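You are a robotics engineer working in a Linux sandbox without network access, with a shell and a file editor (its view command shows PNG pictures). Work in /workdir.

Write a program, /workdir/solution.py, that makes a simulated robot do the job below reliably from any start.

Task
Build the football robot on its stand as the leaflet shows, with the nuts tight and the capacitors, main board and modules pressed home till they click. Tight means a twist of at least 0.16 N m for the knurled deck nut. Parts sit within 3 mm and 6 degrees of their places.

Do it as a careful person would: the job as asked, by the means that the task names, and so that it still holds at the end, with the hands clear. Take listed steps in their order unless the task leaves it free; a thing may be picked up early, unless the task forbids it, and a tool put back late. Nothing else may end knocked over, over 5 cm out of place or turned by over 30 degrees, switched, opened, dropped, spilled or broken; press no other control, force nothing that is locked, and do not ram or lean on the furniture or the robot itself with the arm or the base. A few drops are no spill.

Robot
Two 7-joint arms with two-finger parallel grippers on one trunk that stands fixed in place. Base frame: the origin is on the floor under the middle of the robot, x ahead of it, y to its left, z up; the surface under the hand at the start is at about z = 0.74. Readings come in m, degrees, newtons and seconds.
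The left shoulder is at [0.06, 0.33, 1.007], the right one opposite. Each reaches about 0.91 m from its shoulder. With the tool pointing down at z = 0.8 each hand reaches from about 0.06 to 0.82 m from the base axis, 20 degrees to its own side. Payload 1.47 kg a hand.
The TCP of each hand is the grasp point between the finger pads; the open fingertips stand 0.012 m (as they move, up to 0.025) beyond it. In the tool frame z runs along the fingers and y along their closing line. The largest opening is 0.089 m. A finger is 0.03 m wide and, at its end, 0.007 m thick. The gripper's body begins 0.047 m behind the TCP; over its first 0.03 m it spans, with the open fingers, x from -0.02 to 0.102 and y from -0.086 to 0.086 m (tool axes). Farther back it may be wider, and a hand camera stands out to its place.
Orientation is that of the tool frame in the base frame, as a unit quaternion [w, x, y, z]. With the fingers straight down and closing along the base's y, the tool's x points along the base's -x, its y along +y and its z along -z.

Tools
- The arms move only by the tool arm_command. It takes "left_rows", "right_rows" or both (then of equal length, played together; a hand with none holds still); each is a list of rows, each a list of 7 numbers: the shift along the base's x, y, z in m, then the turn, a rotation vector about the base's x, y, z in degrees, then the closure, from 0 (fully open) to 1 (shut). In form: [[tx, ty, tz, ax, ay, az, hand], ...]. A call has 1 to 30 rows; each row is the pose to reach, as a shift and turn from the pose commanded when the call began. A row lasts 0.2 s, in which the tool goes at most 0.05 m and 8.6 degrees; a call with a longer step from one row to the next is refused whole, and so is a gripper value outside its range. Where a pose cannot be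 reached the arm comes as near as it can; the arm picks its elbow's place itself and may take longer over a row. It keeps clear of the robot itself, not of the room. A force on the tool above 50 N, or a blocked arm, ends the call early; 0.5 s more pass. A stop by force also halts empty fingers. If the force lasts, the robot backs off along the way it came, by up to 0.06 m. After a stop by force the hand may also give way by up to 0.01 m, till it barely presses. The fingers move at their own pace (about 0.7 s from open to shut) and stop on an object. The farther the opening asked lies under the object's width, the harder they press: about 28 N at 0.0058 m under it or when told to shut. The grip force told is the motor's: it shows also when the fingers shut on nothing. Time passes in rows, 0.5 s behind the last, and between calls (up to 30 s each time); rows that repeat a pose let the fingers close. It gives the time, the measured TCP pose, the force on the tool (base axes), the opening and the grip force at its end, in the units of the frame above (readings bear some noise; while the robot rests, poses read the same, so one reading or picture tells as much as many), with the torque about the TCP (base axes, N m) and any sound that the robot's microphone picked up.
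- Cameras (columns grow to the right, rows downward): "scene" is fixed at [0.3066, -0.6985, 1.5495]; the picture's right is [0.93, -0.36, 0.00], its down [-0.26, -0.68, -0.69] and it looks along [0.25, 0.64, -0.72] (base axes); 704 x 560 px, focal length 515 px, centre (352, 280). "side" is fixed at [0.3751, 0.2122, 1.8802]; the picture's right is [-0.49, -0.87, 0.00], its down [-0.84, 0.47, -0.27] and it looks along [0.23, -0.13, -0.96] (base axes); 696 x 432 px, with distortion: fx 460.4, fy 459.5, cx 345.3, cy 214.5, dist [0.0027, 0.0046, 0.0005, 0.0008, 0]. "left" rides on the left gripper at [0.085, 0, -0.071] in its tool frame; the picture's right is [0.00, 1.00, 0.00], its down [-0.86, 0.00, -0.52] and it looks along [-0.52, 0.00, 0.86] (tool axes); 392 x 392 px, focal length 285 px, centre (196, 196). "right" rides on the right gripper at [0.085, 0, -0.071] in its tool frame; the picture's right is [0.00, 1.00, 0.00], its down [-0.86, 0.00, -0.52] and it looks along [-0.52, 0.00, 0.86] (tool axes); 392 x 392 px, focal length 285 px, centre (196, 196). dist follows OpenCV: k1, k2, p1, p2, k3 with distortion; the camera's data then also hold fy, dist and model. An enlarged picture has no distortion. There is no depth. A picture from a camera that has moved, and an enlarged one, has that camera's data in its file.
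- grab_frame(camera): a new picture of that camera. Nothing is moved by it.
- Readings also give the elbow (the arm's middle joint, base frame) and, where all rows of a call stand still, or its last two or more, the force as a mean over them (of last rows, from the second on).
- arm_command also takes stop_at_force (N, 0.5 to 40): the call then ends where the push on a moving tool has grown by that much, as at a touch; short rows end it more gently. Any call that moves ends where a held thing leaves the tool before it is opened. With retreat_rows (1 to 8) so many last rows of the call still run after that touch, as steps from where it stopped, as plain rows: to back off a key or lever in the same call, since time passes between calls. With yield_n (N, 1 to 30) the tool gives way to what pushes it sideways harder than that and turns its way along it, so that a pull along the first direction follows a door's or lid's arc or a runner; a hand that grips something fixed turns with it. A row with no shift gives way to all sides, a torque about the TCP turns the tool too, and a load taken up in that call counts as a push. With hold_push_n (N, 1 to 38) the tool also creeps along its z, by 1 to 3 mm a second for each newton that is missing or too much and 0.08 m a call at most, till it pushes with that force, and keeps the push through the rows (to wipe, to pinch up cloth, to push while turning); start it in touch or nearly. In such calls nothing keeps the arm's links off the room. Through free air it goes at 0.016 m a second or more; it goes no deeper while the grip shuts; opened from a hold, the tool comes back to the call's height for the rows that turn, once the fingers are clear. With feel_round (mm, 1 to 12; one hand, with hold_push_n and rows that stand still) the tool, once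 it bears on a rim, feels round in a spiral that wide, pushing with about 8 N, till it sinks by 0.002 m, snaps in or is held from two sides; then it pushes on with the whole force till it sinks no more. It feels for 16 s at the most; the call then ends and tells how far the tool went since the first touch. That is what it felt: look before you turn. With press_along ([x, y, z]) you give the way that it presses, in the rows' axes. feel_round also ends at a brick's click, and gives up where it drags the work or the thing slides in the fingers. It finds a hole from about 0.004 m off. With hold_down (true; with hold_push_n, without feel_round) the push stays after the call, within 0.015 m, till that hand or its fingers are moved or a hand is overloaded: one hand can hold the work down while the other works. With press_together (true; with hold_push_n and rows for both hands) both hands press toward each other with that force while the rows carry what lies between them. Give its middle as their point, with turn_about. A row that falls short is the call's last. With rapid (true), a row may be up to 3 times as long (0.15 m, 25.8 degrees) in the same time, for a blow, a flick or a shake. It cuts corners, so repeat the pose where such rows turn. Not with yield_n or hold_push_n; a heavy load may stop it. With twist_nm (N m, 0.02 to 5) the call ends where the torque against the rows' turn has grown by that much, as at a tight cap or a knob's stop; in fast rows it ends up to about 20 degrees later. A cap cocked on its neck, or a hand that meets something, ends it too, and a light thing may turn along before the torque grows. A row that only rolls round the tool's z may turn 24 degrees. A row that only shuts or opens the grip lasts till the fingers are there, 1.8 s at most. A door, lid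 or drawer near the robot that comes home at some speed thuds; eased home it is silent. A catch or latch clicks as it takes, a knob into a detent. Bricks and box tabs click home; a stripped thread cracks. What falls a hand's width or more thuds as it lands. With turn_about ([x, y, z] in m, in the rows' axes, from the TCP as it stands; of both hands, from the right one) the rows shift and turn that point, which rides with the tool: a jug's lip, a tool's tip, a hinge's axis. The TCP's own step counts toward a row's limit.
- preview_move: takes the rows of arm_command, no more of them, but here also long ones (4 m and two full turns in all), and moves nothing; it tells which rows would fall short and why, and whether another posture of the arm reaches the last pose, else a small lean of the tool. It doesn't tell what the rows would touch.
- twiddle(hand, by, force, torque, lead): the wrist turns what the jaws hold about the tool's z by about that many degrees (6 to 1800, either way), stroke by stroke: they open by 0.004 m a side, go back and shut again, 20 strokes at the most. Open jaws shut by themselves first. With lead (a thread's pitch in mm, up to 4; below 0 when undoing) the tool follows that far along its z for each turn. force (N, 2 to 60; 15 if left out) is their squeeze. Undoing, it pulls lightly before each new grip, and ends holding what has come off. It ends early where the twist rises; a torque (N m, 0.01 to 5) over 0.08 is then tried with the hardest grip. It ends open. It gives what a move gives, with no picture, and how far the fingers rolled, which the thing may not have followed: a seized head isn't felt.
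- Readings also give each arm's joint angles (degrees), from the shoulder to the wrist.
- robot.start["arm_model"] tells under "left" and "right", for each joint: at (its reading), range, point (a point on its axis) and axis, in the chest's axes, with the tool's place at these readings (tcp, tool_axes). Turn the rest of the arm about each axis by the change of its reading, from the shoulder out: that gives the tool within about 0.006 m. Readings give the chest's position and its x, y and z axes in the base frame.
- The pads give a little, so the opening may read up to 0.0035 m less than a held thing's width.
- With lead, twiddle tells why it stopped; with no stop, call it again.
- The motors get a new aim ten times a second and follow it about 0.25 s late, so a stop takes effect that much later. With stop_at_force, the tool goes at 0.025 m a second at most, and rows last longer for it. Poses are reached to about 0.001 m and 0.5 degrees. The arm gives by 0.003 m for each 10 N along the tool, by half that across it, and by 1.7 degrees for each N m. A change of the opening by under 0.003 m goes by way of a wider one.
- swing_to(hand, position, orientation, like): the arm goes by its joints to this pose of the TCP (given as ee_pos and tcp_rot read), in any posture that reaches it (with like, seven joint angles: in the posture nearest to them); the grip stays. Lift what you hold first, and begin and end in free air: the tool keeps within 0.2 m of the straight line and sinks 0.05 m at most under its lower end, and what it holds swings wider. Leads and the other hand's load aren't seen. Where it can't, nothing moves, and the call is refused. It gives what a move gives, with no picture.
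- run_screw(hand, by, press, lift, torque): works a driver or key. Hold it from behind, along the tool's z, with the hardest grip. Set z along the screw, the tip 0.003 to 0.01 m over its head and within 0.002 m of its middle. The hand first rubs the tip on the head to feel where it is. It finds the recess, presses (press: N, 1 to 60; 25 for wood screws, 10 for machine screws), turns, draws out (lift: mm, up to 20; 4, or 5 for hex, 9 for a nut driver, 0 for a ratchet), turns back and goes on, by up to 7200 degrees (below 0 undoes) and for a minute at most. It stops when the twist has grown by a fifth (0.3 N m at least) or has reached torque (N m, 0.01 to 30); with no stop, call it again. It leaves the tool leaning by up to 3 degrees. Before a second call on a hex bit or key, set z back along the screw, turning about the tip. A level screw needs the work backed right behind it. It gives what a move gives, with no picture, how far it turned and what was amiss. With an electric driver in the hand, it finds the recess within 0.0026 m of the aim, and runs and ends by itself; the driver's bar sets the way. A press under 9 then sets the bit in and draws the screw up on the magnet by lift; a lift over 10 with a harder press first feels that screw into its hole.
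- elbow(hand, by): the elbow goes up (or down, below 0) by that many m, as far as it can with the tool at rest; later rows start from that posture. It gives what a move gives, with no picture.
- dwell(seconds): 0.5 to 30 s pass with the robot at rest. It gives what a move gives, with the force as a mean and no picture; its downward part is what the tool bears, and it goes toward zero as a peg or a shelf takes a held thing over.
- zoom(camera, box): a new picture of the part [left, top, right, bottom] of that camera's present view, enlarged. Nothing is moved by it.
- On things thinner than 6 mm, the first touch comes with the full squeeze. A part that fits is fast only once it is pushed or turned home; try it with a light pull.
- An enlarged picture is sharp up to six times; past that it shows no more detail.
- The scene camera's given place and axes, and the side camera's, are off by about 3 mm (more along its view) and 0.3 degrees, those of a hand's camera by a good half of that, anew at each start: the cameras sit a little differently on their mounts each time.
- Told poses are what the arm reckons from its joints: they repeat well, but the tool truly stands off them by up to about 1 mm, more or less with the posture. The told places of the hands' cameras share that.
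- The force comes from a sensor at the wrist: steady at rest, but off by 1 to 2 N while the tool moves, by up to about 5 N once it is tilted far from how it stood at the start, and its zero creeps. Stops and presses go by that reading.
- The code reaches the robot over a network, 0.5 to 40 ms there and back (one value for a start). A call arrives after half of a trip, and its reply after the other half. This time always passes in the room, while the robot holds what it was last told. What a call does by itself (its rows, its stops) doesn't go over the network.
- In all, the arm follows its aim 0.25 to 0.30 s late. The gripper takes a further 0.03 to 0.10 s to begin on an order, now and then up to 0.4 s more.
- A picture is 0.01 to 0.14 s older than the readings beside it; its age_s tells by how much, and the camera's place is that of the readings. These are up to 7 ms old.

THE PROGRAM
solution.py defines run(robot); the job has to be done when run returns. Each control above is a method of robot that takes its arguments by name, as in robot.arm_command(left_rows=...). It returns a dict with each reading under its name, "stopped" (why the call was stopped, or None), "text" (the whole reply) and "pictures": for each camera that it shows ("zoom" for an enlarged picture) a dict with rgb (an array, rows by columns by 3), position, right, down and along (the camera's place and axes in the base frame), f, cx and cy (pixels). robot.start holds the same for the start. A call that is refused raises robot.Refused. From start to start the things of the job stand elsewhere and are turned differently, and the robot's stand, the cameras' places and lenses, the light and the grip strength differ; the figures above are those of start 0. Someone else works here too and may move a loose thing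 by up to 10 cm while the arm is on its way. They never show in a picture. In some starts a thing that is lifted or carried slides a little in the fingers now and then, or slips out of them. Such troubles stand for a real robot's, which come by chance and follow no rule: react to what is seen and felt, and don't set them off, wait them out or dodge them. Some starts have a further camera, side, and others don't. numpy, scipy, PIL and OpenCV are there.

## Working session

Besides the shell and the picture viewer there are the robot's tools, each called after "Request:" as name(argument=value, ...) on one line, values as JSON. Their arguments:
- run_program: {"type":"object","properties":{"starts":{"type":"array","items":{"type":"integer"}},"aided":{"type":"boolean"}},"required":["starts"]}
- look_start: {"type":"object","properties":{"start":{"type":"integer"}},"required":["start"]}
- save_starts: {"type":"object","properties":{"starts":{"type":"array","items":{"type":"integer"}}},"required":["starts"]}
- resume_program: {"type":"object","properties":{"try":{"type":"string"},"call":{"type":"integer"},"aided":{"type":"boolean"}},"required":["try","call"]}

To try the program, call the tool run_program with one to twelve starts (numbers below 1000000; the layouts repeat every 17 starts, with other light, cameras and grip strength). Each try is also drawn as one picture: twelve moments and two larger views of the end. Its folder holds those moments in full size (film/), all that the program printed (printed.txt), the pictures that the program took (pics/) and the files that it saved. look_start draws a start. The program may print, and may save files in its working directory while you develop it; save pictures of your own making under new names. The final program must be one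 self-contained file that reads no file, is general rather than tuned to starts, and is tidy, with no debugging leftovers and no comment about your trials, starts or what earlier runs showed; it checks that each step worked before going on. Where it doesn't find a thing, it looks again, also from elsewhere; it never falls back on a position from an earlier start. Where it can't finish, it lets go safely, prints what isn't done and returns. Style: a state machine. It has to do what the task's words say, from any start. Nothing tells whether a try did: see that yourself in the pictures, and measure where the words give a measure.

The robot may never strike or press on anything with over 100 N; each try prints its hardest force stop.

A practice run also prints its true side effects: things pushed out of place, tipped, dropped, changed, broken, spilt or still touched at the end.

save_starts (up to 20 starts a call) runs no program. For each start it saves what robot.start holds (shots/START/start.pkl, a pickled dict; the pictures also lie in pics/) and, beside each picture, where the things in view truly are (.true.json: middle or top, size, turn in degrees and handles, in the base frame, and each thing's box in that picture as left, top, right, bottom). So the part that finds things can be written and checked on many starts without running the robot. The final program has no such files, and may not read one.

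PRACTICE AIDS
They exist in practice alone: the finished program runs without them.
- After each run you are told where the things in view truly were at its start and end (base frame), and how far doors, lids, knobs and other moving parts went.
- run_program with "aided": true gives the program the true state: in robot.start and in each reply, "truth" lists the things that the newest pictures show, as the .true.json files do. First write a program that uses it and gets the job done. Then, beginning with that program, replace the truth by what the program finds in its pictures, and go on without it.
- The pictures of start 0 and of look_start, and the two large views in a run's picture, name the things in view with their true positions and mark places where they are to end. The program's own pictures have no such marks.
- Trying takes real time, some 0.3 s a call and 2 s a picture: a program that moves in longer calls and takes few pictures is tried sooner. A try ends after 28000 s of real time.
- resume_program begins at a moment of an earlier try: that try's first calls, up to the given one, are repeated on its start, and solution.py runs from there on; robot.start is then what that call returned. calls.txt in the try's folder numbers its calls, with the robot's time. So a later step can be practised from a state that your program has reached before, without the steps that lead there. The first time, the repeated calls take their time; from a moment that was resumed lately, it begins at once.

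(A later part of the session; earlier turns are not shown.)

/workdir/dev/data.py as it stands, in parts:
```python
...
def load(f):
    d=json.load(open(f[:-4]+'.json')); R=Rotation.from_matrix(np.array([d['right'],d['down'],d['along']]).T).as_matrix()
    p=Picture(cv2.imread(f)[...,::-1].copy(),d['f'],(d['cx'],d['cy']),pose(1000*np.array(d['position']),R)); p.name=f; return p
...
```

Request:
run_program(starts=[57,59,60,61,62,63,64,66], aided=false)

```text
start 57: the program ran to its end; ended at 2532 s after 1135 calls; force stops 0; side effects: none; picture: runs/028_start57/film.png
truly, at the start (base frame, m): drive unit middle [0.449, 0.668, 0.759], turned 109.0 degrees; drive unit middle [0.334, 0.464, 0.759], turned 100.0 degrees; drive unit middle [0.354, 0.177, 0.759], turned 127.0 degrees; drive unit middle [0.304, 0.22, 0.759], turned -113.0 degrees; kicker solenoid middle [0.454, -0.154, 0.754], turned -78.0 degrees; dribbler head middle [0.475, -0.237, 0.767], turned 127.0 degrees; spacer sleeve middle [0.613, -0.126, 0.778], turned -89.0 degrees; spacer sleeve middle [0.614, -0.181, 0.778], turned -89.0 degrees; spacer sleeve middle [0.615, -0.236, 0.778], turned -89.0 degrees; deck plate middle [0.591, 0.306, 0.747], turned -67.0 degrees; battery pack middle [0.782, -0.196, 0.795], turned -176.0 degrees; kicker capacitor middle [0.411, -0.262, 0.765], turned -166.0 degrees; kicker capacitor middle [0.346, -0.099, 0.765], turned 91.0 degrees; knurled deck nut middle [0.632, -0.425, 0.747], turned 87.0 degrees; knurled deck nut middle [0.42, -0.317, 0.747], turned 51.0 degrees; knurled deck nut middle [0.688, -0.318, 0.747], turned 66.0 degrees
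truly, at the end (base frame, m): drive unit middle [0.502, 0.107, 0.792], turned 119.0 degrees; drive unit middle [0.5, -0.007, 0.792], turned -122.0 degrees; drive unit middle [0.584, 0.094, 0.792], turned 43.0 degrees; drive unit middle [0.581, 0.001, 0.792], turned -46.0 degrees; kicker solenoid middle [0.508, 0.05, 0.782], turned -92.0 degrees; dribbler head middle [0.476, 0.051, 0.795], turned -92.0 degrees; spacer sleeve middle [0.56, 0.048, 0.797], turned 71.0 degrees; spacer sleeve middle [0.543, -0.028, 0.797], turned -55.0 degrees; spacer sleeve middle [0.548, 0.125, 0.797], turned -168.0 degrees; deck plate middle [0.544, 0.049, 0.833], turned -91.0 degrees; battery pack middle [0.604, 0.047, 0.823], turned -92.0 degrees; kicker capacitor middle [0.538, 0.083, 0.793], turned -137.0 degrees; kicker capacitor middle [0.536, 0.015, 0.793], turned 121.0 degrees; knurled deck nut middle [0.547, 0.125, 0.836], turned -57.0 degrees; knurled deck nut middle [0.543, -0.027, 0.836], turned 23.0 degrees; knurled deck nut middle [0.56, 0.048, 0.836], turned -161.0 degrees
pick: the fingers met something on their way to the drive
pick: the fingers met something on their way to the drive
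pick: the fingers met something on their way to the drive
pick: the fingers met something on their way to the drive
pick: the fingers met something on their way to the drive
pick: the fingers met something on their way to the drive
align: stopped in row 10 (left hand): the held thing left the tool; the commanded pose is now the measured one

start 59: the program ran to its end; ended at 1611 s after 714 calls; force stops 0; side effects: st can on the floor; picture: runs/028_start59/film.png
truly, at the start (base frame, m): drive unit middle [0.336, 0.191, 0.759], turned 93.0 degrees; drive unit middle [0.374, 0.278, 0.765], turned 180.0 degrees; drive unit middle [0.367, 0.072, 0.759], turned 65.0 degrees; drive unit middle [0.33, -0.009, 0.759], turned 120.0 degrees; kicker solenoid middle [0.527, -0.571, 0.754], turned 69.0 degrees; dribbler head middle [0.381, -0.437, 0.767], turned -166.0 degrees; spacer sleeve middle [0.654, -0.231, 0.778], turned -88.0 degrees; spacer sleeve middle [0.656, -0.286, 0.778], turned -88.0 degrees; spacer sleeve middle [0.658, -0.341, 0.778], turned -88.0 degrees; deck plate middle [0.565, 0.188, 0.747], turned -75.0 degrees; battery pack middle [0.511, -0.273, 0.795], turned -76.0 degrees; kicker capacitor middle [0.381, -0.152, 0.765], turned -1.0 degrees; kicker capacitor middle [0.736, -0.325, 0.765], turned -124.0 degrees; knurled deck nut middle [0.651, -0.488, 0.747], turned -104.0 degrees; knurled deck nut middle [0.516, -0.19, 0.747], turned -85.0 degrees; knurled deck nut middle [0.651, -0.164, 0.747], turned 101.0 degrees
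truly, at the end (base frame, m): drive unit middle [0.5, 0.007, 0.792], turned 121.0 degrees; drive unit middle [0.583, -0.004, 0.792], turned 44.0 degrees; drive unit middle [0.583, -0.097, 0.792], turned -44.0 degrees; drive unit middle [0.501, -0.106, 0.792], turned -121.0 degrees; kicker solenoid middle [0.508, -0.05, 0.782], turned -90.0 degrees; dribbler head middle [0.475, -0.05, 0.795], turned -90.0 degrees; spacer sleeve middle [0.654, -0.231, 0.778], turned -88.0 degrees; spacer sleeve middle [0.656, -0.286, 0.778], turned -88.0 degrees; spacer sleeve middle [0.658, -0.341, 0.778], turned -88.0 degrees; deck plate middle [0.565, 0.188, 0.747], turned -75.0 degrees; battery pack middle [0.511, -0.273, 0.795], turned -76.0 degrees; kicker capacitor middle [0.231, 0.618, 0.011], turned 3.0 degrees; kicker capacitor middle [0.537, -0.084, 0.793], turned -158.0 degrees; knurled deck nut middle [0.651, -0.488, 0.747], turned -104.0 degrees; knurled deck nut middle [0.516, -0.19, 0.747], turned -85.0 degrees; knurled deck nut middle [0.651, -0.164, 0.747], turned 101.0 degrees
pick: the capacitor has slipped out
pick: the capacitor has slipped out
stage: stopped in row 30 (left hand): the held thing left the tool; the commanded pose is now the measured one
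pick: the capacitor has slipped out
not done: press the capacitor home
not done: fit the sleeve
not done: fit the sleeve
not done: fit the sleeve
not done: fit the deck
not done: screw the nut tight
not done: screw the nut tight
not done: screw the nut tight
not done: press the board home
not done: press the gyro home
not done: press the radio home
not done: fit the battery

start 60: the program ran to its end; ended at 2254 s after 1044 calls; force stops 0; side effects: none; picture: runs/028_start60/film.png
truly, at the start (base frame, m): drive unit middle [0.619, 0.476, 0.759], turned -87.0 degrees; drive unit middle [0.431, 0.649, 0.759], turned -173.0 degrees; drive unit middle [0.423, 0.349, 0.759], turned -109.0 degrees; drive unit middle [0.472, 0.127, 0.759], turned 62.0 degrees; kicker solenoid middle [0.556, -0.096, 0.754], turned 97.0 degrees; dribbler head middle [0.583, -0.4, 0.767], turned 6.0 degrees; spacer sleeve middle [0.783, -0.074, 0.778], turned -85.0 degrees; spacer sleeve middle [0.788, -0.129, 0.778], turned -85.0 degrees; spacer sleeve middle [0.793, -0.184, 0.778], turned -85.0 degrees; deck plate middle [0.72, 0.298, 0.747], turned -84.0 degrees; battery pack middle [0.631, -0.144, 0.795], turned -25.0 degrees; kicker capacitor middle [0.486, -0.281, 0.765], turned -37.0 degrees; kicker capacitor middle [0.546, -0.186, 0.765], turned 173.0 degrees; knurled deck nut middle [0.634, -0.311, 0.747], turned 67.0 degrees; knurled deck nut middle [0.485, -0.154, 0.747], turned -178.0 degrees; knurled deck nut middle [0.69, -0.242, 0.747], turned -172.0 degrees
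truly, at the end (base frame, m): drive unit middle [0.599, 0.045, 0.792], turned -124.0 degrees; drive unit middle [0.605, 0.159, 0.792], turned 118.0 degrees; drive unit middle [0.686, 0.144, 0.792], turned 42.0 degrees; drive unit middle [0.681, 0.052, 0.792], turned -47.0 degrees; kicker solenoid middle [0.608, 0.102, 0.782], turned -93.0 degrees; dribbler head middle [0.576, 0.103, 0.795], turned -93.0 degrees; spacer sleeve middle [0.661, 0.099, 0.797], turned 50.0 degrees; spacer sleeve middle [0.642, 0.024, 0.797], turned -87.0 degrees; spacer sleeve middle [0.65, 0.176, 0.797], turned 65.0 degrees; deck plate middle [0.645, 0.099, 0.833], turned -93.0 degrees; battery pack middle [0.704, 0.096, 0.823], turned -93.0 degrees; kicker capacitor middle [0.639, 0.134, 0.793], turned -130.0 degrees; kicker capacitor middle [0.636, 0.066, 0.793], turned -152.0 degrees; knurled deck nut middle [0.65, 0.175, 0.836], turned -145.0 degrees; knurled deck nut middle [0.661, 0.099, 0.836], turned -25.0 degrees; knurled deck nut middle [0.642, 0.024, 0.836], turned 108.0 degrees

start 61: the program ran to its end; ended at 2069 s after 980 calls; force stops 0; side effects: none; picture: runs/028_start61/film.png
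truly, at the start (base frame, m): drive unit middle [0.412, 0.349, 0.759], turned -14.0 degrees; drive unit middle [0.603, 0.519, 0.759], turned 88.0 degrees; drive unit middle [0.449, 0.239, 0.776], turned 177.0 degrees; drive unit middle [0.418, -0.087, 0.759], turned -24.0 degrees; kicker solenoid middle [0.475, -0.216, 0.754], turned -109.0 degrees; dribbler head middle [0.473, -0.526, 0.767], turned -110.0 degrees; spacer sleeve middle [0.712, -0.254, 0.778], turned -91.0 degrees; spacer sleeve middle [0.71, -0.309, 0.778], turned -91.0 degrees; spacer sleeve middle [0.709, -0.364, 0.778], turned -91.0 degrees; deck plate middle [0.616, 0.17, 0.747], turned -87.0 degrees; battery pack middle [0.635, -0.449, 0.795], turned 123.0 degrees; kicker capacitor middle [0.59, -0.397, 0.765], turned 53.0 degrees; kicker capacitor middle [0.466, -0.093, 0.751], turned 4.0 degrees; knurled deck nut middle [0.504, -0.362, 0.747], turned -63.0 degrees; knurled deck nut middle [0.456, -0.137, 0.747], turned 48.0 degrees; knurled deck nut middle [0.744, -0.177, 0.747], turned -44.0 degrees
truly, at the end (base frame, m): drive unit middle [0.55, -0.106, 0.792], turned -123.0 degrees; drive unit middle [0.552, 0.007, 0.792], turned 120.0 degrees; drive unit middle [0.632, -0.098, 0.792], turned -45.0 degrees; drive unit middle [0.634, -0.005, 0.792], turned 42.0 degrees; kicker solenoid middle [0.558, -0.05, 0.782], turned -92.0 degrees; dribbler head middle [0.525, -0.048, 0.795], turned -92.0 degrees; spacer sleeve middle [0.61, -0.051, 0.797], turned -171.0 degrees; spacer sleeve middle [0.593, -0.126, 0.797], turned -79.0 degrees; spacer sleeve middle [0.597, 0.025, 0.797], turned -159.0 degrees; deck plate middle [0.593, -0.051, 0.833], turned -91.0 degrees; battery pack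 middle [0.653, -0.053, 0.823], turned -92.0 degrees; kicker capacitor middle [0.586, -0.084, 0.793], turned 68.0 degrees; kicker capacitor middle [0.588, -0.016, 0.793], turned -40.0 degrees; knurled deck nut middle [0.597, 0.026, 0.836], turned 13.0 degrees; knurled deck nut middle [0.61, -0.051, 0.836], turned -27.0 degrees; knurled deck nut middle [0.593, -0.126, 0.836], turned -31.0 degrees

start 62: the program ran to its end; ended at 2268 s after 1086 calls; force stops 0; side effects: none; picture: runs/028_start62/film.png
truly, at the start (base frame, m): drive unit middle [0.363, 0.466, 0.759], turned -165.0 degrees; drive unit middle [0.383, 0.156, 0.767], turned -180.0 degrees; drive unit middle [0.656, 0.429, 0.759], turned -3.0 degrees; drive unit middle [0.407, -0.185, 0.759], turned 134.0 degrees; kicker solenoid middle [0.555, -0.188, 0.754], turned 55.0 degrees; dribbler head middle [0.446, -0.409, 0.767], turned 104.0 degrees; spacer sleeve middle [0.64, -0.23, 0.778], turned -90.0 degrees; spacer sleeve middle [0.64, -0.285, 0.778], turned -90.0 degrees; spacer sleeve middle [0.64, -0.34, 0.778], turned -90.0 degrees; deck plate middle [0.601, 0.176, 0.747], turned 22.0 degrees; battery pack middle [0.788, -0.245, 0.795], turned -62.0 degrees; kicker capacitor middle [0.37, -0.159, 0.765], turned -56.0 degrees; kicker capacitor middle [0.446, -0.337, 0.765], turned -15.0 degrees; knurled deck nut middle [0.416, 0.035, 0.747], turned 153.0 degrees; knurled deck nut middle [0.757, -0.388, 0.747], turned 87.0 degrees; knurled deck nut middle [0.825, -0.465, 0.747], turned -28.0 degrees
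truly, at the end (base frame, m): drive unit middle [0.501, 0.006, 0.792], turned 122.0 degrees; drive unit middle [0.584, -0.097, 0.792], turned -44.0 degrees; drive unit middle [0.501, -0.108, 0.792], turned -121.0 degrees; drive unit middle [0.583, -0.004, 0.792], turned 45.0 degrees; kicker solenoid middle [0.508, -0.051, 0.782], turned -90.0 degrees; dribbler head middle [0.475, -0.051, 0.795], turned -90.0 degrees; spacer sleeve middle [0.56, -0.05, 0.797], turned -129.0 degrees; spacer sleeve middle [0.546, -0.127, 0.797], turned -165.0 degrees; spacer sleeve middle [0.546, 0.025, 0.797], turned 125.0 degrees; deck plate middle [0.545, -0.052, 0.833], turned -90.0 degrees; battery pack middle [0.604, -0.051, 0.823], turned -89.0 degrees; kicker capacitor middle [0.537, -0.085, 0.793], turned -113.0 degrees; kicker capacitor middle [0.537, -0.017, 0.793], turned 3.0 degrees; knurled deck nut middle [0.56, -0.051, 0.836], turned -89.0 degrees; knurled deck nut middle [0.545, -0.127, 0.836], turned 1.0 degrees; knurled deck nut middle [0.545, 0.025, 0.836], turned -56.0 degrees
stage: stopped in row 7 (right hand): the held thing left the tool; the commanded pose is now the measured one
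stage: stopped in row 10 (left hand): the held thing left the tool; the commanded pose is now the measured one
stage: stopped in row 9 (left hand): the held thing left the tool; the commanded pose is now the measured one
stage: stopped in row 8 (left hand): the held thing left the tool; the commanded pose is now the measured one
pick: the fingers closed to 0 mm on the nut

start 63: the program ran to its end; ended at 2101 s after 1010 calls; force stops 0; side effects: none; picture: runs/028_start63/film.png
truly, at the start (base frame, m): drive unit middle [0.479, 0.343, 0.759], turned -177.0 degrees; drive unit middle [0.42, 0.513, 0.759], turned 157.0 degrees; drive unit middle [0.366, 0.158, 0.759], turned 47.0 degrees; drive unit middle [0.407, -0.031, 0.759], turned -76.0 degrees; kicker solenoid middle [0.412, -0.272, 0.754], turned -153.0 degrees; dribbler head middle [0.406, -0.372, 0.767], turned -138.0 degrees; spacer sleeve middle [0.557, -0.268, 0.778], turned -89.0 degrees; spacer sleeve middle [0.557, -0.323, 0.778], turned -89.0 degrees; spacer sleeve middle [0.558, -0.378, 0.778], turned -89.0 degrees; deck plate middle [0.609, 0.172, 0.747], turned -1.0 degrees; battery pack middle [0.695, -0.438, 0.795], turned 99.0 degrees; kicker capacitor middle [0.51, -0.166, 0.765], turned -173.0 degrees; kicker capacitor middle [0.764, -0.249, 0.765], turned 59.0 degrees; knurled deck nut middle [0.39, -0.122, 0.747], turned 80.0 degrees; knurled deck nut middle [0.404, -0.18, 0.747], turned -118.0 degrees; knurled deck nut middle [0.602, -0.182, 0.747], turned 106.0 degrees
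truly, at the end (base frame, m): drive unit middle [0.5, -0.108, 0.792], turned -122.0 degrees; drive unit middle [0.501, 0.007, 0.792], turned 120.0 degrees; drive unit middle [0.583, -0.006, 0.792], turned 44.0 degrees; drive unit middle [0.582, -0.098, 0.792], turned -45.0 degrees; kicker solenoid middle [0.507, -0.05, 0.782], turned -92.0 degrees; dribbler head middle [0.475, -0.049, 0.795], turned -91.0 degrees; spacer sleeve middle [0.56, -0.052, 0.797], turned 170.0 degrees; spacer sleeve middle [0.544, -0.127, 0.797], turned -70.0 degrees; spacer sleeve middle [0.547, 0.026, 0.797], turned 0.0 degrees; deck plate middle [0.543, -0.052, 0.833], turned -91.0 degrees; battery pack middle [0.603, -0.053, 0.823], turned -91.0 degrees; kicker capacitor middle [0.536, -0.085, 0.793], turned 144.0 degrees; kicker capacitor middle [0.537, -0.017, 0.793], turned 83.0 degrees; knurled deck nut middle [0.546, 0.025, 0.836], turned 54.0 degrees; knurled deck nut middle [0.543, -0.127, 0.836], turned -176.0 degrees; knurled deck nut middle [0.56, -0.051, 0.836], turned -93.0 degrees
pick: the fingers closed to 0 mm on the nut

start 64: the program ran to its end; ended at 2381 s after 1105 calls; force stops 0; side effects: none; picture: runs/028_start64/film.png
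truly, at the start (base frame, m): drive unit middle [0.522, 0.362, 0.76], turned -91.0 degrees; drive unit middle [0.379, 0.245, 0.759], turned 91.0 degrees; drive unit middle [0.407, 0.352, 0.776], turned -178.0 degrees; drive unit middle [0.335, 0.423, 0.759], turned 86.0 degrees; kicker solenoid middle [0.409, 0.116, 0.754], turned 25.0 degrees; dribbler head middle [0.574, -0.406, 0.767], turned -7.0 degrees; spacer sleeve middle [0.632, -0.11, 0.778], turned -92.0 degrees; spacer sleeve middle [0.631, -0.165, 0.778], turned -92.0 degrees; spacer sleeve middle [0.629, -0.22, 0.778], turned -92.0 degrees; deck plate middle [0.564, 0.272, 0.747], turned -91.0 degrees; battery pack middle [0.497, -0.157, 0.795], turned -104.0 degrees; kicker capacitor middle [0.761, -0.186, 0.765], turned 167.0 degrees; kicker capacitor middle [0.348, -0.198, 0.765], turned -120.0 degrees; knurled deck nut middle [0.403, 0.045, 0.747], turned -79.0 degrees; knurled deck nut middle [0.546, -0.215, 0.747], turned -31.0 degrees; knurled deck nut middle [0.456, -0.092, 0.747], turned 48.0 degrees
truly, at the end (base frame, m): drive unit middle [0.501, -0.007, 0.792], turned -122.0 degrees; drive unit middle [0.584, 0.095, 0.792], turned 44.0 degrees; drive unit middle [0.583, 0.002, 0.792], turned -45.0 degrees; drive unit middle [0.502, 0.106, 0.792], turned 120.0 degrees; kicker solenoid middle [0.508, 0.049, 0.782], turned -91.0 degrees; dribbler head middle [0.476, 0.05, 0.795], turned 89.0 degrees; spacer sleeve middle [0.56, 0.049, 0.797], turned -100.0 degrees; spacer sleeve middle [0.545, -0.027, 0.797], turned 124.0 degrees; spacer sleeve middle [0.546, 0.125, 0.797], turned 111.0 degrees; deck plate middle [0.544, 0.048, 0.833], turned -91.0 degrees; battery pack middle [0.604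, 0.048, 0.823], turned -91.0 degrees; kicker capacitor middle [0.538, 0.083, 0.793], turned -140.0 degrees; kicker capacitor middle [0.537, 0.015, 0.793], turned -179.0 degrees; knurled deck nut middle [0.56, 0.049, 0.836], turned -90.0 degrees; knurled deck nut middle [0.546, 0.125, 0.836], turned 159.0 degrees; knurled deck nut middle [0.545, -0.027, 0.836], turned 112.0 degrees
align: stopped in row 18 (right hand): the held thing left the tool; the commanded pose is now the measured one
pick: the nut has slipped out
stage: stopped in row 5 (right hand): the held thing left the tool; the commanded pose is now the measured one
pick: the nut has slipped out

start 66: the program ran to its end; ended at 2079 s after 999 calls; force stops 0; side effects: none; picture: runs/028_start66/film.png
truly, at the start (base frame, m): drive unit middle [0.377, 0.287, 0.766], turned -180.0 degrees; drive unit middle [0.588, 0.328, 0.768], turned 103.0 degrees; drive unit middle [0.397, 0.151, 0.776], turned 180.0 degrees; drive unit middle [0.403, -0.085, 0.759], turned -35.0 degrees; kicker solenoid middle [0.52, -0.308, 0.754], turned 164.0 degrees; dribbler head middle [0.449, -0.302, 0.767], turned 61.0 degrees; spacer sleeve middle [0.622, -0.308, 0.778], turned -90.0 degrees; spacer sleeve middle [0.622, -0.363, 0.778], turned -90.0 degrees; spacer sleeve middle [0.622, -0.418, 0.778], turned -90.0 degrees; deck plate middle [0.605, 0.12, 0.747], turned 97.0 degrees; battery pack middle [0.531, -0.497, 0.795], turned 3.0 degrees; kicker capacitor middle [0.666, -0.117, 0.765], turned -176.0 degrees; kicker capacitor middle [0.356, -0.483, 0.765], turned 62.0 degrees; knurled deck nut middle [0.37, -0.319, 0.747], turned 100.0 degrees; knurled deck nut middle [0.372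, -0.403, 0.747], turned -149.0 degrees; knurled deck nut middle [0.72, -0.333, 0.747], turned 158.0 degrees
truly, at the end (base frame, m): drive unit middle [0.501, -0.043, 0.792], turned 121.0 degrees; drive unit middle [0.5, -0.157, 0.792], turned -122.0 degrees; drive unit middle [0.582, -0.147, 0.792], turned -45.0 degrees; drive unit middle [0.584, -0.055, 0.792], turned 43.0 degrees; kicker solenoid middle [0.507, -0.1, 0.782], turned -90.0 degrees; dribbler head middle [0.475, -0.099, 0.795], turned -91.0 degrees; spacer sleeve middle [0.56, -0.1, 0.797], turned -175.0 degrees; spacer sleeve middle [0.544, -0.176, 0.797], turned 156.0 degrees; spacer sleeve middle [0.545, -0.024, 0.797], turned 151.0 degrees; deck plate middle [0.544, -0.1, 0.833], turned -91.0 degrees; battery pack middle [0.604, -0.101, 0.823], turned -90.0 degrees; kicker capacitor middle [0.537, -0.134, 0.793], turned 103.0 degrees; kicker capacitor middle [0.537, -0.066, 0.793], turned 57.0 degrees; knurled deck nut middle [0.544, -0.176, 0.836], turned 127.0 degrees; knurled deck nut middle [0.545, -0.024, 0.836], turned 150.0 degrees; knurled deck nut middle [0.56, -0.1, 0.836], turned -21.0 degrees
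pick: the fingers met something on their way to the dribbler
pick: the fingers closed to 0 mm on the drive
```

```bash
cd /workdir; ls runs/028_start59 runs/028_start59/film | head -40; ls runs/028_start59/pics | wc -l; sed -n 1,3p runs/028_start59/calls.txt | cut -c1-300; wc -l runs/028_start59/calls.txt; cat runs/028_start59/printed.txt | head
```

```text
runs/028_start59:
calls.txt
film
film.png
pics
printed.txt
solution.py

runs/028_start59/film:
00_0s.png
01_45s.png
02_112s.png
03_183s.png
04_266s.png
05_383s.png
06_538s.png
07_750s.png
08_985s.png
09_1218s.png
10_1426s.png
11_1611s.png
564
1 0.8 s arm_command
2 0.8 s grab_frame
3 1.8 s arm_command
714 runs/028_start59/calls.txt
pick: the capacitor has slipped out
pick: the capacitor has slipped out
stage: stopped in row 30 (left hand): the held thing left the tool; the commanded pose is now the measured one
pick: the capacitor has slipped out
not done: press the capacitor home
not done: fit the sleeve
not done: fit the sleeve
not done: fit the sleeve
not done: fit the deck
not done: screw the nut tight
```

View /workdir/runs/028_start59/film.png

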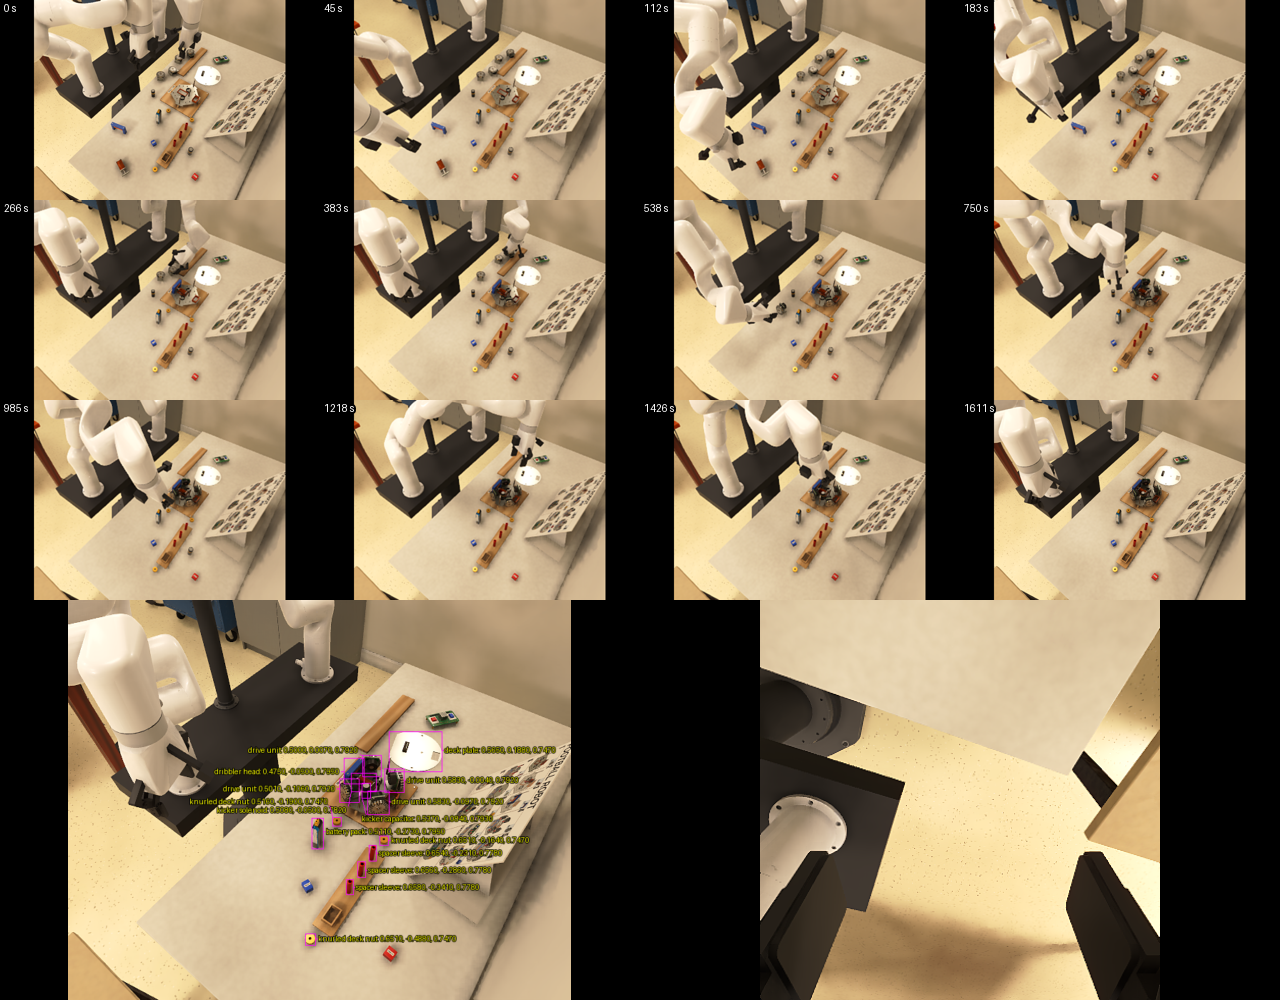

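```bash
cd /workdir/runs/028_start59; ls pics | head -8; awk '$2>660 && $2<1130' calls.txt | awk '{printf "%s:%s:%s ", $1,$2,substr($4,1,4)} END {print ""}'; cat /workdir/dev/mont.py
```

```text
000_left.json
000_left.png
000_right.json
000_right.png
000_scene.json
000_scene.png
000_side.json
000_side.png
284:660.4:arm_ 285:662.3:arm_ 286:668.0:arm_ 287:668.0:zoom 288:674.4:arm_ 289:674.4:zoom 290:681.0:arm_ 291:682.0:arm_ 292:682.0:zoom 293:688.5:arm_ 294:693.7:arm_ 295:693.7:zoom 296:697.8:arm_ 297:698.7:arm_ 298:699.7:arm_ 299:700.6:arm_ 300:702.1:arm_ 301:704.6:arm_ 302:704.6:zoom 303:710.5:arm_ 304:710.5:zoom 305:712.2:arm_ 306:715.7:arm_ 307:715.8:zoom 308:716.6:zoom 309:717.6:arm_ 310:718.6:arm_ 311:719.5:arm_ 312:722.1:arm_ 313:723.3:arm_ 314:725.3:arm_ 315:725.3:zoom 316:730.8:arm_ 317:736.6:arm_ 318:736.7:zoom 319:741.0:arm_ 320:741.1:zoom 321:747.5:arm_ 322:747.5:zoom 323:749.8:arm_ 324:752.1:arm_ 325:752.1:zoom 326:756.1:arm_ 327:757.1:arm_ 328:758.0:arm_ 329:759.1:arm_ 330:761.1:arm_ 331:761.8:arm_ 332:763.4:arm_ 333:764.7:arm_ 334:768.1:arm_ 335:768.1:zoom 336:774.7:arm_ 337:776.2:arm_ 338:776.2:zoom 339:781.5:arm_ 340:781.5:zoom 341:784.2:arm_ 342:790.8:arm_ 343:793.2:arm_ 344:793.2:zoom 345:797.2:arm_ 346:798.1:arm_ 347:799.0:arm_ 348:800.0:arm_ 349:801.1:arm_ 350:804.1:arm_ 351:804.9:arm_ 352:806.4:arm_ 353:807.8:arm_ 354:814.3:arm_ 355:814.3:zoom 356:820.7:arm_ 357:820.8:zoom 358:827.4:arm_ 359:828.9:arm_ 360:828.9:zoom 361:833.6:arm_ 362:833.7:zoom 363:840.0:arm_ 364:840.1:zoom 365:846.7:arm_ 366:848.2:arm_ 367:848.2:zoom 368:857.0:arm_ 369:857.8:arm_ 370:864.4:arm_ 371:864.4:zoom 372:868.4:arm_ 373:869.3:arm_ 374:870.3:arm_ 375:871.2:arm_ 376:872.4:arm_ 377:874.9:arm_ 378:874.9:zoom 379:880.2:arm_ 380:886.8:arm_ 381:888.0:arm_ 382:894.5:arm_ 383:895.2:arm_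 384:901.8:arm_ 385:902.7:arm_ 386:905.2:swin 387:906.6:arm_ 388:912.9:arm_ 389:912.9:zoom 390:919.5:arm_ 391:921.1:arm_ 392:921.1:zoom 393:926.3:arm_ 394:926.3:zoom 395:934.0:arm_ 396:934.0:zoom 397:939.6:arm_ 398:939.6:zoom 399:945.2:arm_ 400:945.2:zoom 401:952.5:arm_ 402:959.1:arm_ 403:959.9:arm_ 404:959.9:zoom 405:959.9:zoom 406:962.5:arm_ 407:962.5:zoom 408:962.5:zoom 409:964.7:arm_ 410:964.7:zoom 411:964.8:zoom 412:966.9:arm_ 413:967.0:zoom 414:967.0:zoom 415:969.1:arm_ 416:969.2:zoom 417:969.2:zoom 418:974.2:arm_ 419:974.9:arm_ 420:979.9:arm_ 421:979.9:zoom 422:980.0:zoom 423:982.5:arm_ 424:982.6:zoom 425:982.6:zoom 426:984.8:arm_ 427:984.8:zoom 428:984.8:zoom 429:987.0:arm_ 430:987.0:zoom 431:987.0:zoom 432:989.2:arm_ 433:989.2:zoom 434:989.2:zoom 435:1002.3:arm_ 436:1002.3:zoom 437:1007.5:arm_ 438:1007.6:zoom 439:1014.2:arm_ 440:1015.7:arm_ 441:1015.8:zoom 442:1022.5:arm_ 443:1022.5:zoom 444:1029.2:arm_ 445:1030.7:arm_ 446:1030.7:zoom 447:1034.7:arm_ 448:1034.8:zoom 449:1040.6:arm_ 450:1044.0:arm_ 451:1044.0:zoom 452:1048.0:arm_ 453:1049.0:arm_ 454:1049.9:arm_ 455:1050.9:arm_ 456:1051.8:arm_ 457:1054.2:arm_ 458:1054.9:arm_ 459:1056.5:arm_ 460:1057.8:arm_ 461:1062.4:arm_ 462:1062.4:zoom 463:1068.8:arm_ 464:1068.9:zoom 465:1075.4:arm_ 466:1076.4:arm_ 467:1076.4:zoom 468:1078.7:arm_ 469:1082.8:arm_ 470:1082.9:zoom 471:1086.9:arm_ 472:1087.8:arm_ 473:1088.7:arm_ 474:1089.7:arm_ 475:1090.6:arm_ 476:1093.2:arm_ 477:1093.2:zoom 478:1097.7:arm_ 479:1097.7:zoom 480:1098.9:arm_ 481:1102.5:arm_ 482:1102.5:zoom 483:1102.7:zoom 484:1103.8:arm_ 485:1104.8:arm_ 486:1107.5:arm_ 487:1108.4:arm_ 488:1110.3:arm_ 489:1110.3:zoom 490:1111.7:elbo 491:1115.9:arm_ 492:1115.9:zoom 493:1119.2:arm_ 494:1119.3:zoom 495:1125.9:arm_ 496:1127.4:arm_ 497:1127.4:zoom 
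import sys, cv2, numpy as np
def mont(files, cols, out, size=None, label=True):
    ims=[cv2.imread(f) if isinstance(f,str) else f for f in files]
    if size: ims=[cv2.resize(i,(size,int(i.shape[0]*size/i.shape[1])),interpolation=cv2.INTER_AREA if size<i.shape[1] else cv2.INTER_CUBIC) for i in ims]
    h=max(i.shape[0] for i in ims); w=max(i.shape[1] for i in ims)
    rows=(len(ims)+cols-1)//cols
    M=np.zeros((rows*h,cols*w,3),np.uint8)
    for k,i in enumerate(ims):
        i=i.copy()
        if label and isinstance(files[k],str): cv2.putText(i,files[k].split('/')[-1][:-4],(3,12),0,0.4,(0,255,255),1)
        M[k//cols*h:k//cols*h+i.shape[0],k%cols*w:k%cols*w+i.shape[1]]=i
    cv2.imwrite(out,M)
if __name__=='__main__':
    mont(sys.argv[3:], int(sys.argv[1]), '/tmp/m.png', int(sys.argv[2]) or None)
```

```bash
cd /workdir/runs/028_start59; ls pics | grep png | tr '\n' ' ' | cut -c1-3500; cat pics/100_zoom.json 2>/dev/null | head -30
```

```text
000_left.png 000_right.png 000_scene.png 000_side.png 002_left.png 004_right.png 011_zoom.png 012_zoom.png 014_zoom.png 015_zoom.png 017_zoom.png 018_zoom.png 021_zoom.png 022_zoom.png 024_zoom.png 025_zoom.png 028_left.png 035_zoom.png 036_zoom.png 038_zoom.png 039_zoom.png 041_zoom.png 042_zoom.png 045_zoom.png 046_zoom.png 048_zoom.png 049_zoom.png 054_zoom.png 057_zoom.png 061_zoom.png 064_zoom.png 067_zoom.png 069_zoom.png 075_zoom.png 080_zoom.png 084_zoom.png 087_zoom.png 088_zoom.png 096_zoom.png 099_zoom.png 101_zoom.png 104_zoom.png 107_zoom.png 112_zoom.png 114_zoom.png 118_zoom.png 119_zoom.png 125_zoom.png 130_zoom.png 133_zoom.png 136_zoom.png 141_zoom.png 149_zoom.png 152_zoom.png 157_zoom.png 160_zoom.png 163_zoom.png 167_zoom.png 171_zoom.png 173_zoom.png 177_zoom.png 178_zoom.png 185_zoom.png 187_zoom.png 190_zoom.png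 192_zoom.png 195_zoom.png 203_zoom.png 205_zoom.png 212_zoom.png 214_zoom.png 216_zoom.png 220_zoom.png 227_zoom.png 229_zoom.png 233_zoom.png 234_zoom.png 239_zoom.png 243_zoom.png 246_zoom.png 249_zoom.png 254_zoom.png 261_zoom.png 263_zoom.png 270_zoom.png 272_zoom.png 274_zoom.png 277_zoom.png 285_zoom.png 287_zoom.png 290_zoom.png 291_zoom.png 298_zoom.png 304_zoom.png 307_zoom.png 309_zoom.png 312_zoom.png 320_zoom.png 323_zoom.png 328_zoom.png 331_zoom.png 334_zoom.png 337_zoom.png 344_zoom.png 347_zoom.png 350_zoom.png 351_zoom.png 358_zoom.png 361_zoom.png 363_zoom.png 365_zoom.png 369_zoom.png 379_zoom.png 382_zoom.png 384_zoom.png 389_zoom.png 400_zoom.png 402_zoom.png 405_zoom.png 408_zoom.png 410_zoom.png 413_zoom.png 417_zoom.png 424_zoom.png 436_zoom.png 439_zoom.png 441_zoom.png 444_zoom.png 446_zoom.png 448_zoom.png 452_zoom.png 453_zoom.png 455_zoom.png 456_zoom.png 458_zoom.png 459_zoom.png 461_zoom.png 462_zoom.png 464_zoom.png 465_zoom.png 469_zoom.png 470_zoom.png 472_zoom.png 473_zoom.png 476_zoom.png 477_zoom.png 479_zoom.png 480_zoom.png 482_zoom.png 483_zoom.png 485_zoom.png 487_zoom.png 490_zoom.png 492_zoom.png 495_zoom.png 497_zoom.png 501_zoom.png 512_zoom.png 514_zoom.png 517_zoom.png 520_zoom.png 527_zoom.png 530_zoom.png 533_zoom.png 534_zoom.png 540_zoom.png 543_zoom.png 545_zoom.png 548_zoom.png 550_zoom.png 552_zoom.png 555_zoom.png 560_zoom.png 561_zoom.png 563_zoom.png 564_zoom.png 566_zoom.png 567_zoom.png 569_zoom.png 570_zoom.png 572_zoom.png 573_zoom.png 577_zoom.png 578_zoom.png 580_zoom.png 581_zoom.png 583_zoom.png 584_zoom.png 586_zoom.png 587_zoom.png 589_zoom.png 590_zoom.png 592_zoom.png 595_zoom.png 597_zoom.png 601_zoom.png 603_zoom.png 606_zoom.png 608_zoom.png 611_zoom.png 613_zoom.png 618_zoom.png 619_zoom.png 621_zoom.png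 622_zoom.png 624_zoom.png 625_zoom.png 627_zoom.png 628_zoom.png 630_zoom.png 631_zoom.png 635_zoom.png 636_zoom.png 638_zoom.png 639_zoom.png 641_zoom.png 642_zoom.png 644_zoom.png 645_zoom.png 647_zoom.png 648_zoom.png 650_zoom.png 653_zoom.png 655_zoom.png 658_zoom.png 660_zoom.png 662_zoom.png 664_zoom.png 667_zoom.png 669_zoom.png 674_zoom.png 675_zoom.png 677_zoom.png 678_zoom.png 680_zoom.png 681_zoom.png 683_zoom.png 684_zoom.png 686_zoom.png 687_zoom.png 691_zoom.png 692_zoom.png 694_zoom.png 695_zoom.png 697_zoom.png 698_zoom.png 701_zoom.png 702_zoom.png 704_zoom.png 705_zoom.png 707_zoom.png 709_zoom.png 712_zoom.png 715_zoom.png 718_zoom.png 720_zoom.png 722_zoom.png 725_zoom.png 728_zoom.png 732_zoom.png 733_zoom.png 735_zoom.png 736_zoom.png 738_zoom.png 739_zoom.png 741_zoom.png 742_zoom.png 744_zoom.png 745_zoom.png 
```

```bash
cd /workdir/runs/028_start59; cat pics/344_zoom.json; echo; python - <<'P'
import glob,json,re
z=[l.split() for l in open('calls.txt') if 'zoom' in l or 'grab' in l]
f=[x for x in sorted(glob.glob('pics/*.png')) if not x.startswith('pics/000')]
print(len(z),len(f))
for a,b in zip(z,f):
    if 725<float(a[1])<930:
        j=json.load(open(b[:-3]+'json')); print(a[0],a[1],b,[round(x,3) for x in j['position']],[round(x,2) for x in j['along']])
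P
python /workdir/dev/mont.py 5 300 $(for k in 331 334 337 344 347 350 351 358 361 363 365 369 379 382 384 389 400 402 405 408 ; do echo pics/${k}_zoom.png; done)
```

```text
{"position": [0.5693, 0.5517, 0.9089], "right": [0.7454, -0.6256, -0.2303], "down": [-0.4552, -0.73, 0.5098], "along": [-0.487, -0.2752, -0.829], "f": 564.5, "cx": 194.0, "cy": 75.2, "age_s": 0.119}
278 278
315 725.3 pics/358_zoom.png [0.572, 0.053, 0.966] [-0.44, -0.27, -0.86]
318 736.7 pics/361_zoom.png [0.308, -0.024, 0.99] [0.34, -0.6, -0.73]
320 741.1 pics/363_zoom.png [0.477, 0.013, 0.954] [-0.41, -0.71, -0.57]
322 747.5 pics/365_zoom.png [0.494, -0.247, 0.99] [-0.52, 0.44, -0.73]
325 752.1 pics/369_zoom.png [0.462, -0.18, 0.947] [-0.49, 0.17, -0.85]
335 768.1 pics/379_zoom.png [0.477, -0.265, 0.985] [-0.44, 0.52, -0.73]
338 776.2 pics/382_zoom.png [0.381, -0.004, 0.985] [0.0, -0.68, -0.73]
340 781.5 pics/384_zoom.png [0.193, -0.121, 0.949] [0.81, -0.14, -0.57]
344 793.2 pics/389_zoom.png [0.467, -0.152, 0.948] [-0.51, 0.01, -0.86]
355 814.3 pics/400_zoom.png [0.328, -0.335, 0.949] [0.23, 0.79, -0.57]
357 820.8 pics/402_zoom.png [0.53, -0.17, 0.986] [-0.68, 0.08, -0.73]
360 828.9 pics/405_zoom.png [0.253, -0.085, 0.985] [0.61, -0.31, -0.73]
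362 833.7 pics/408_zoom.png [0.197, -0.139, 0.942] [0.81, 0.11, -0.58]
364 840.1 pics/410_zoom.png [0.392, 0.033, 0.977] [-0.03, -0.69, -0.73]
367 848.2 pics/413_zoom.png [0.476, -0.231, 0.978] [-0.42, 0.54, -0.73]
371 864.4 pics/417_zoom.png [0.388, -0.066, 0.932] [-0.01, -0.19, -0.98]
378 874.9 pics/424_zoom.png [0.386, -0.112, 0.925] [-0.02, -0.19, -0.98]
389 912.9 pics/436_zoom.png [0.241, -0.031, 0.986] [0.55, 0.4, -0.73]
392 921.1 pics/439_zoom.png [0.503, 0.098, 0.985] [-0.66, -0.19, -0.73]
394 926.3 pics/441_zoom.png [0.34, 0.246, 0.949] [0.08, -0.82, -0.57]
```

View /tmp/m.png

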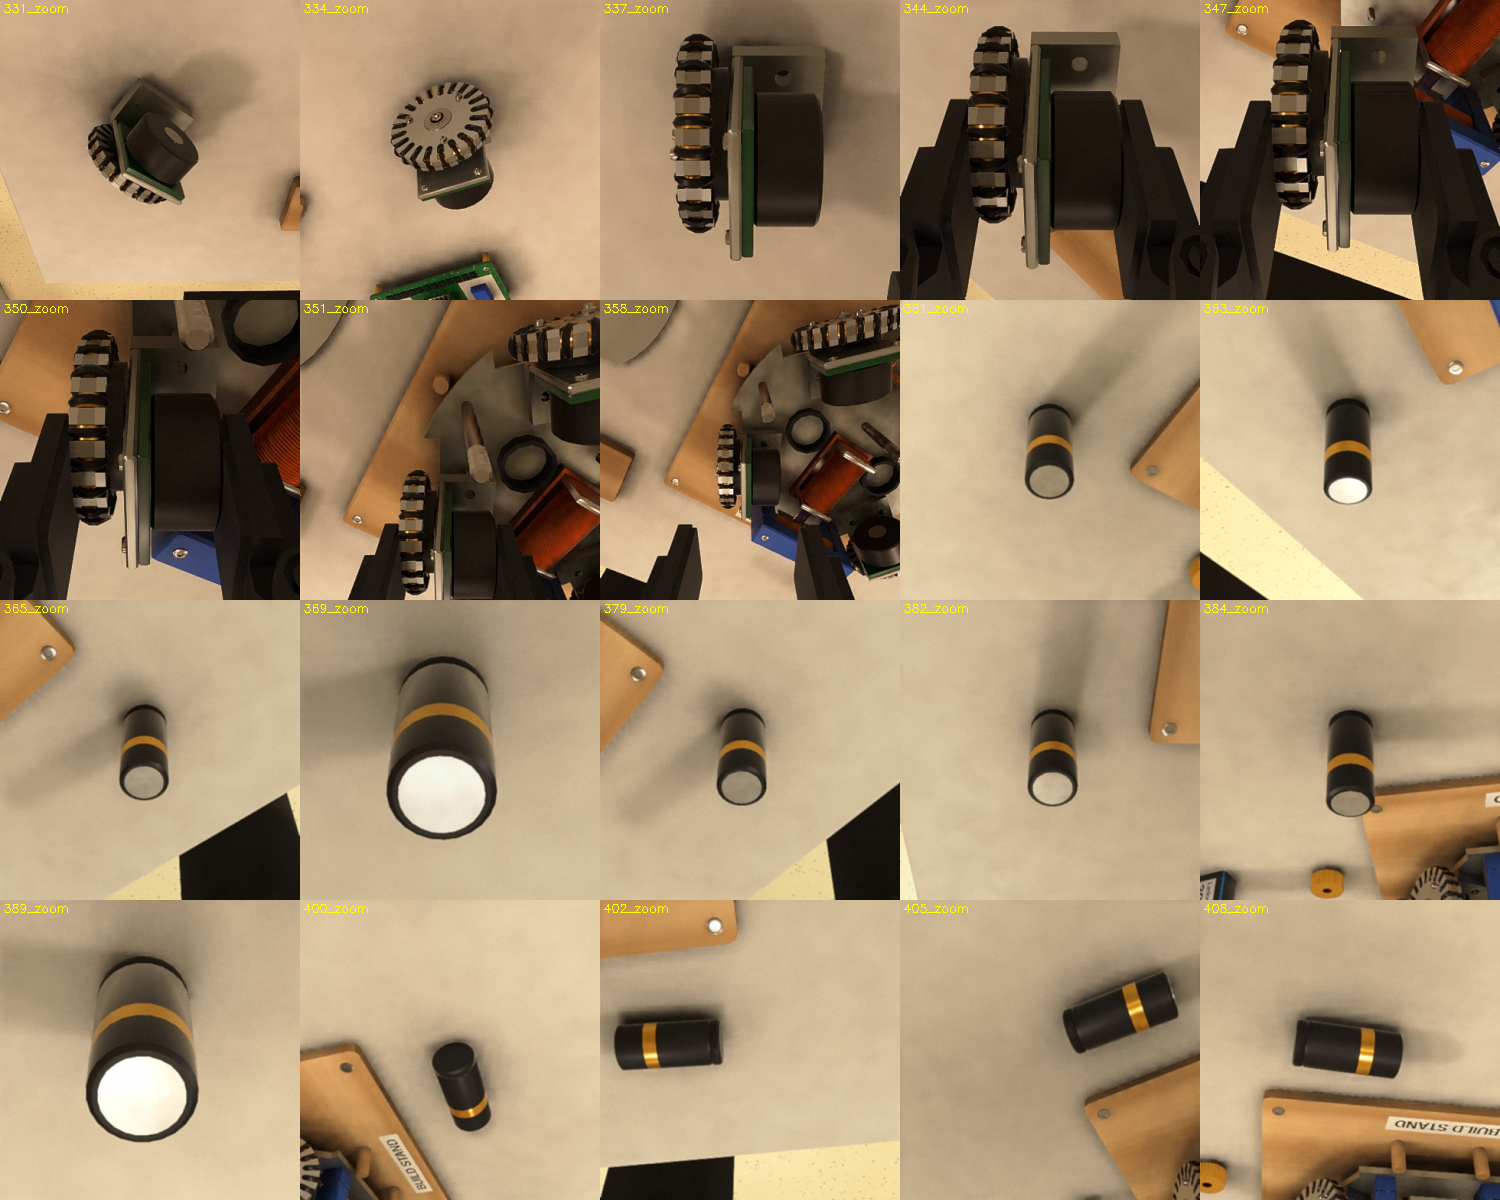

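```bash
cd /workdir/runs/028_start59; python /workdir/dev/mont.py 5 300 $(for k in 410 413 417 424 436 439 441 444 446 448 ; do echo pics/${k}_zoom.png; done); python - <<'P'
import glob,json,re
z=[l.split() for l in open('calls.txt') if 'zoom' in l or 'grab' in l]
f=[x for x in sorted(glob.glob('pics/*.png')) if not x.startswith('pics/000')]
for a,b in zip(z,f):
    if 860<float(a[1])<1130:
        j=json.load(open(b[:-3]+'json')); print(a[0],a[1],b,[round(x,3) for x in j['position']],[round(x,2) for x in j['along']]) if not 950<float(a[1])<1000 else 0
P
```

```text
371 864.4 pics/417_zoom.png [0.388, -0.066, 0.932] [-0.01, -0.19, -0.98]
378 874.9 pics/424_zoom.png [0.386, -0.112, 0.925] [-0.02, -0.19, -0.98]
389 912.9 pics/436_zoom.png [0.241, -0.031, 0.986] [0.55, 0.4, -0.73]
392 921.1 pics/439_zoom.png [0.503, 0.098, 0.985] [-0.66, -0.19, -0.73]
394 926.3 pics/441_zoom.png [0.34, 0.246, 0.949] [0.08, -0.82, -0.57]
396 934.0 pics/444_zoom.png [0.522, 0.204, 1.094] [-0.51, -0.46, -0.72]
398 939.6 pics/446_zoom.png [0.478, -0.129, 1.094] [-0.37, 0.58, -0.73]
400 945.2 pics/448_zoom.png [0.159, -0.028, 1.095] [0.63, 0.26, -0.73]
436 1002.3 pics/485_zoom.png [0.411, 0.046, 1.05] [0.54, -0.41, -0.73]
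438 1007.6 pics/487_zoom.png [0.581, 0.102, 1.05] [-0.24, -0.64, -0.73]
441 1015.8 pics/490_zoom.png [0.57, -0.204, 1.051] [-0.15, 0.66, -0.73]
443 1022.5 pics/492_zoom.png [0.669, -0.457, 0.99] [0.32, 0.61, -0.73]
446 1030.7 pics/495_zoom.png [0.764, -0.197, 1.0] [-0.24, -0.55, -0.8]
448 1034.8 pics/497_zoom.png [0.648, -0.182, 0.974] [0.33, -0.67, -0.67]
451 1044.0 pics/501_zoom.png [0.765, -0.244, 0.948] [-0.17, -0.49, -0.85]
462 1062.4 pics/512_zoom.png [0.629, -0.225, 0.985] [0.5, -0.46, -0.73]
464 1068.9 pics/514_zoom.png [0.805, -0.304, 1.02] [-0.41, -0.13, -0.9]
467 1076.4 pics/517_zoom.png [0.634, -0.485, 0.95] [0.44, 0.69, -0.58]
470 1082.9 pics/520_zoom.png [0.77, -0.403, 0.946] [-0.2, 0.48, -0.85]
477 1093.2 pics/527_zoom.png [0.771, -0.403, 0.921] [-0.2, 0.49, -0.85]
479 1097.7 pics/530_zoom.png [0.515, -0.166, 0.989] [0.14, 0.51, -0.85]
482 1102.5 pics/533_zoom.png [0.514, -0.166, 0.918] [0.15, 0.51, -0.85]
483 1102.7 pics/534_zoom.png [0.514, -0.166, 0.918] [0.15, 0.51, -0.85]
489 1110.3 pics/540_zoom.png [0.514, -0.166, 0.974] [0.14, 0.51, -0.85]
492 1115.9 pics/543_zoom.png [0.593, -0.541, 0.983] [0.27, 0.66, -0.7]
494 1119.3 pics/545_zoom.png [0.718, -0.556, 0.982] [-0.27, 0.67, -0.69]
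497 1127.4 pics/548_zoom.png [0.631, -0.247, 0.985] [0.1, -0.7, -0.7]
```

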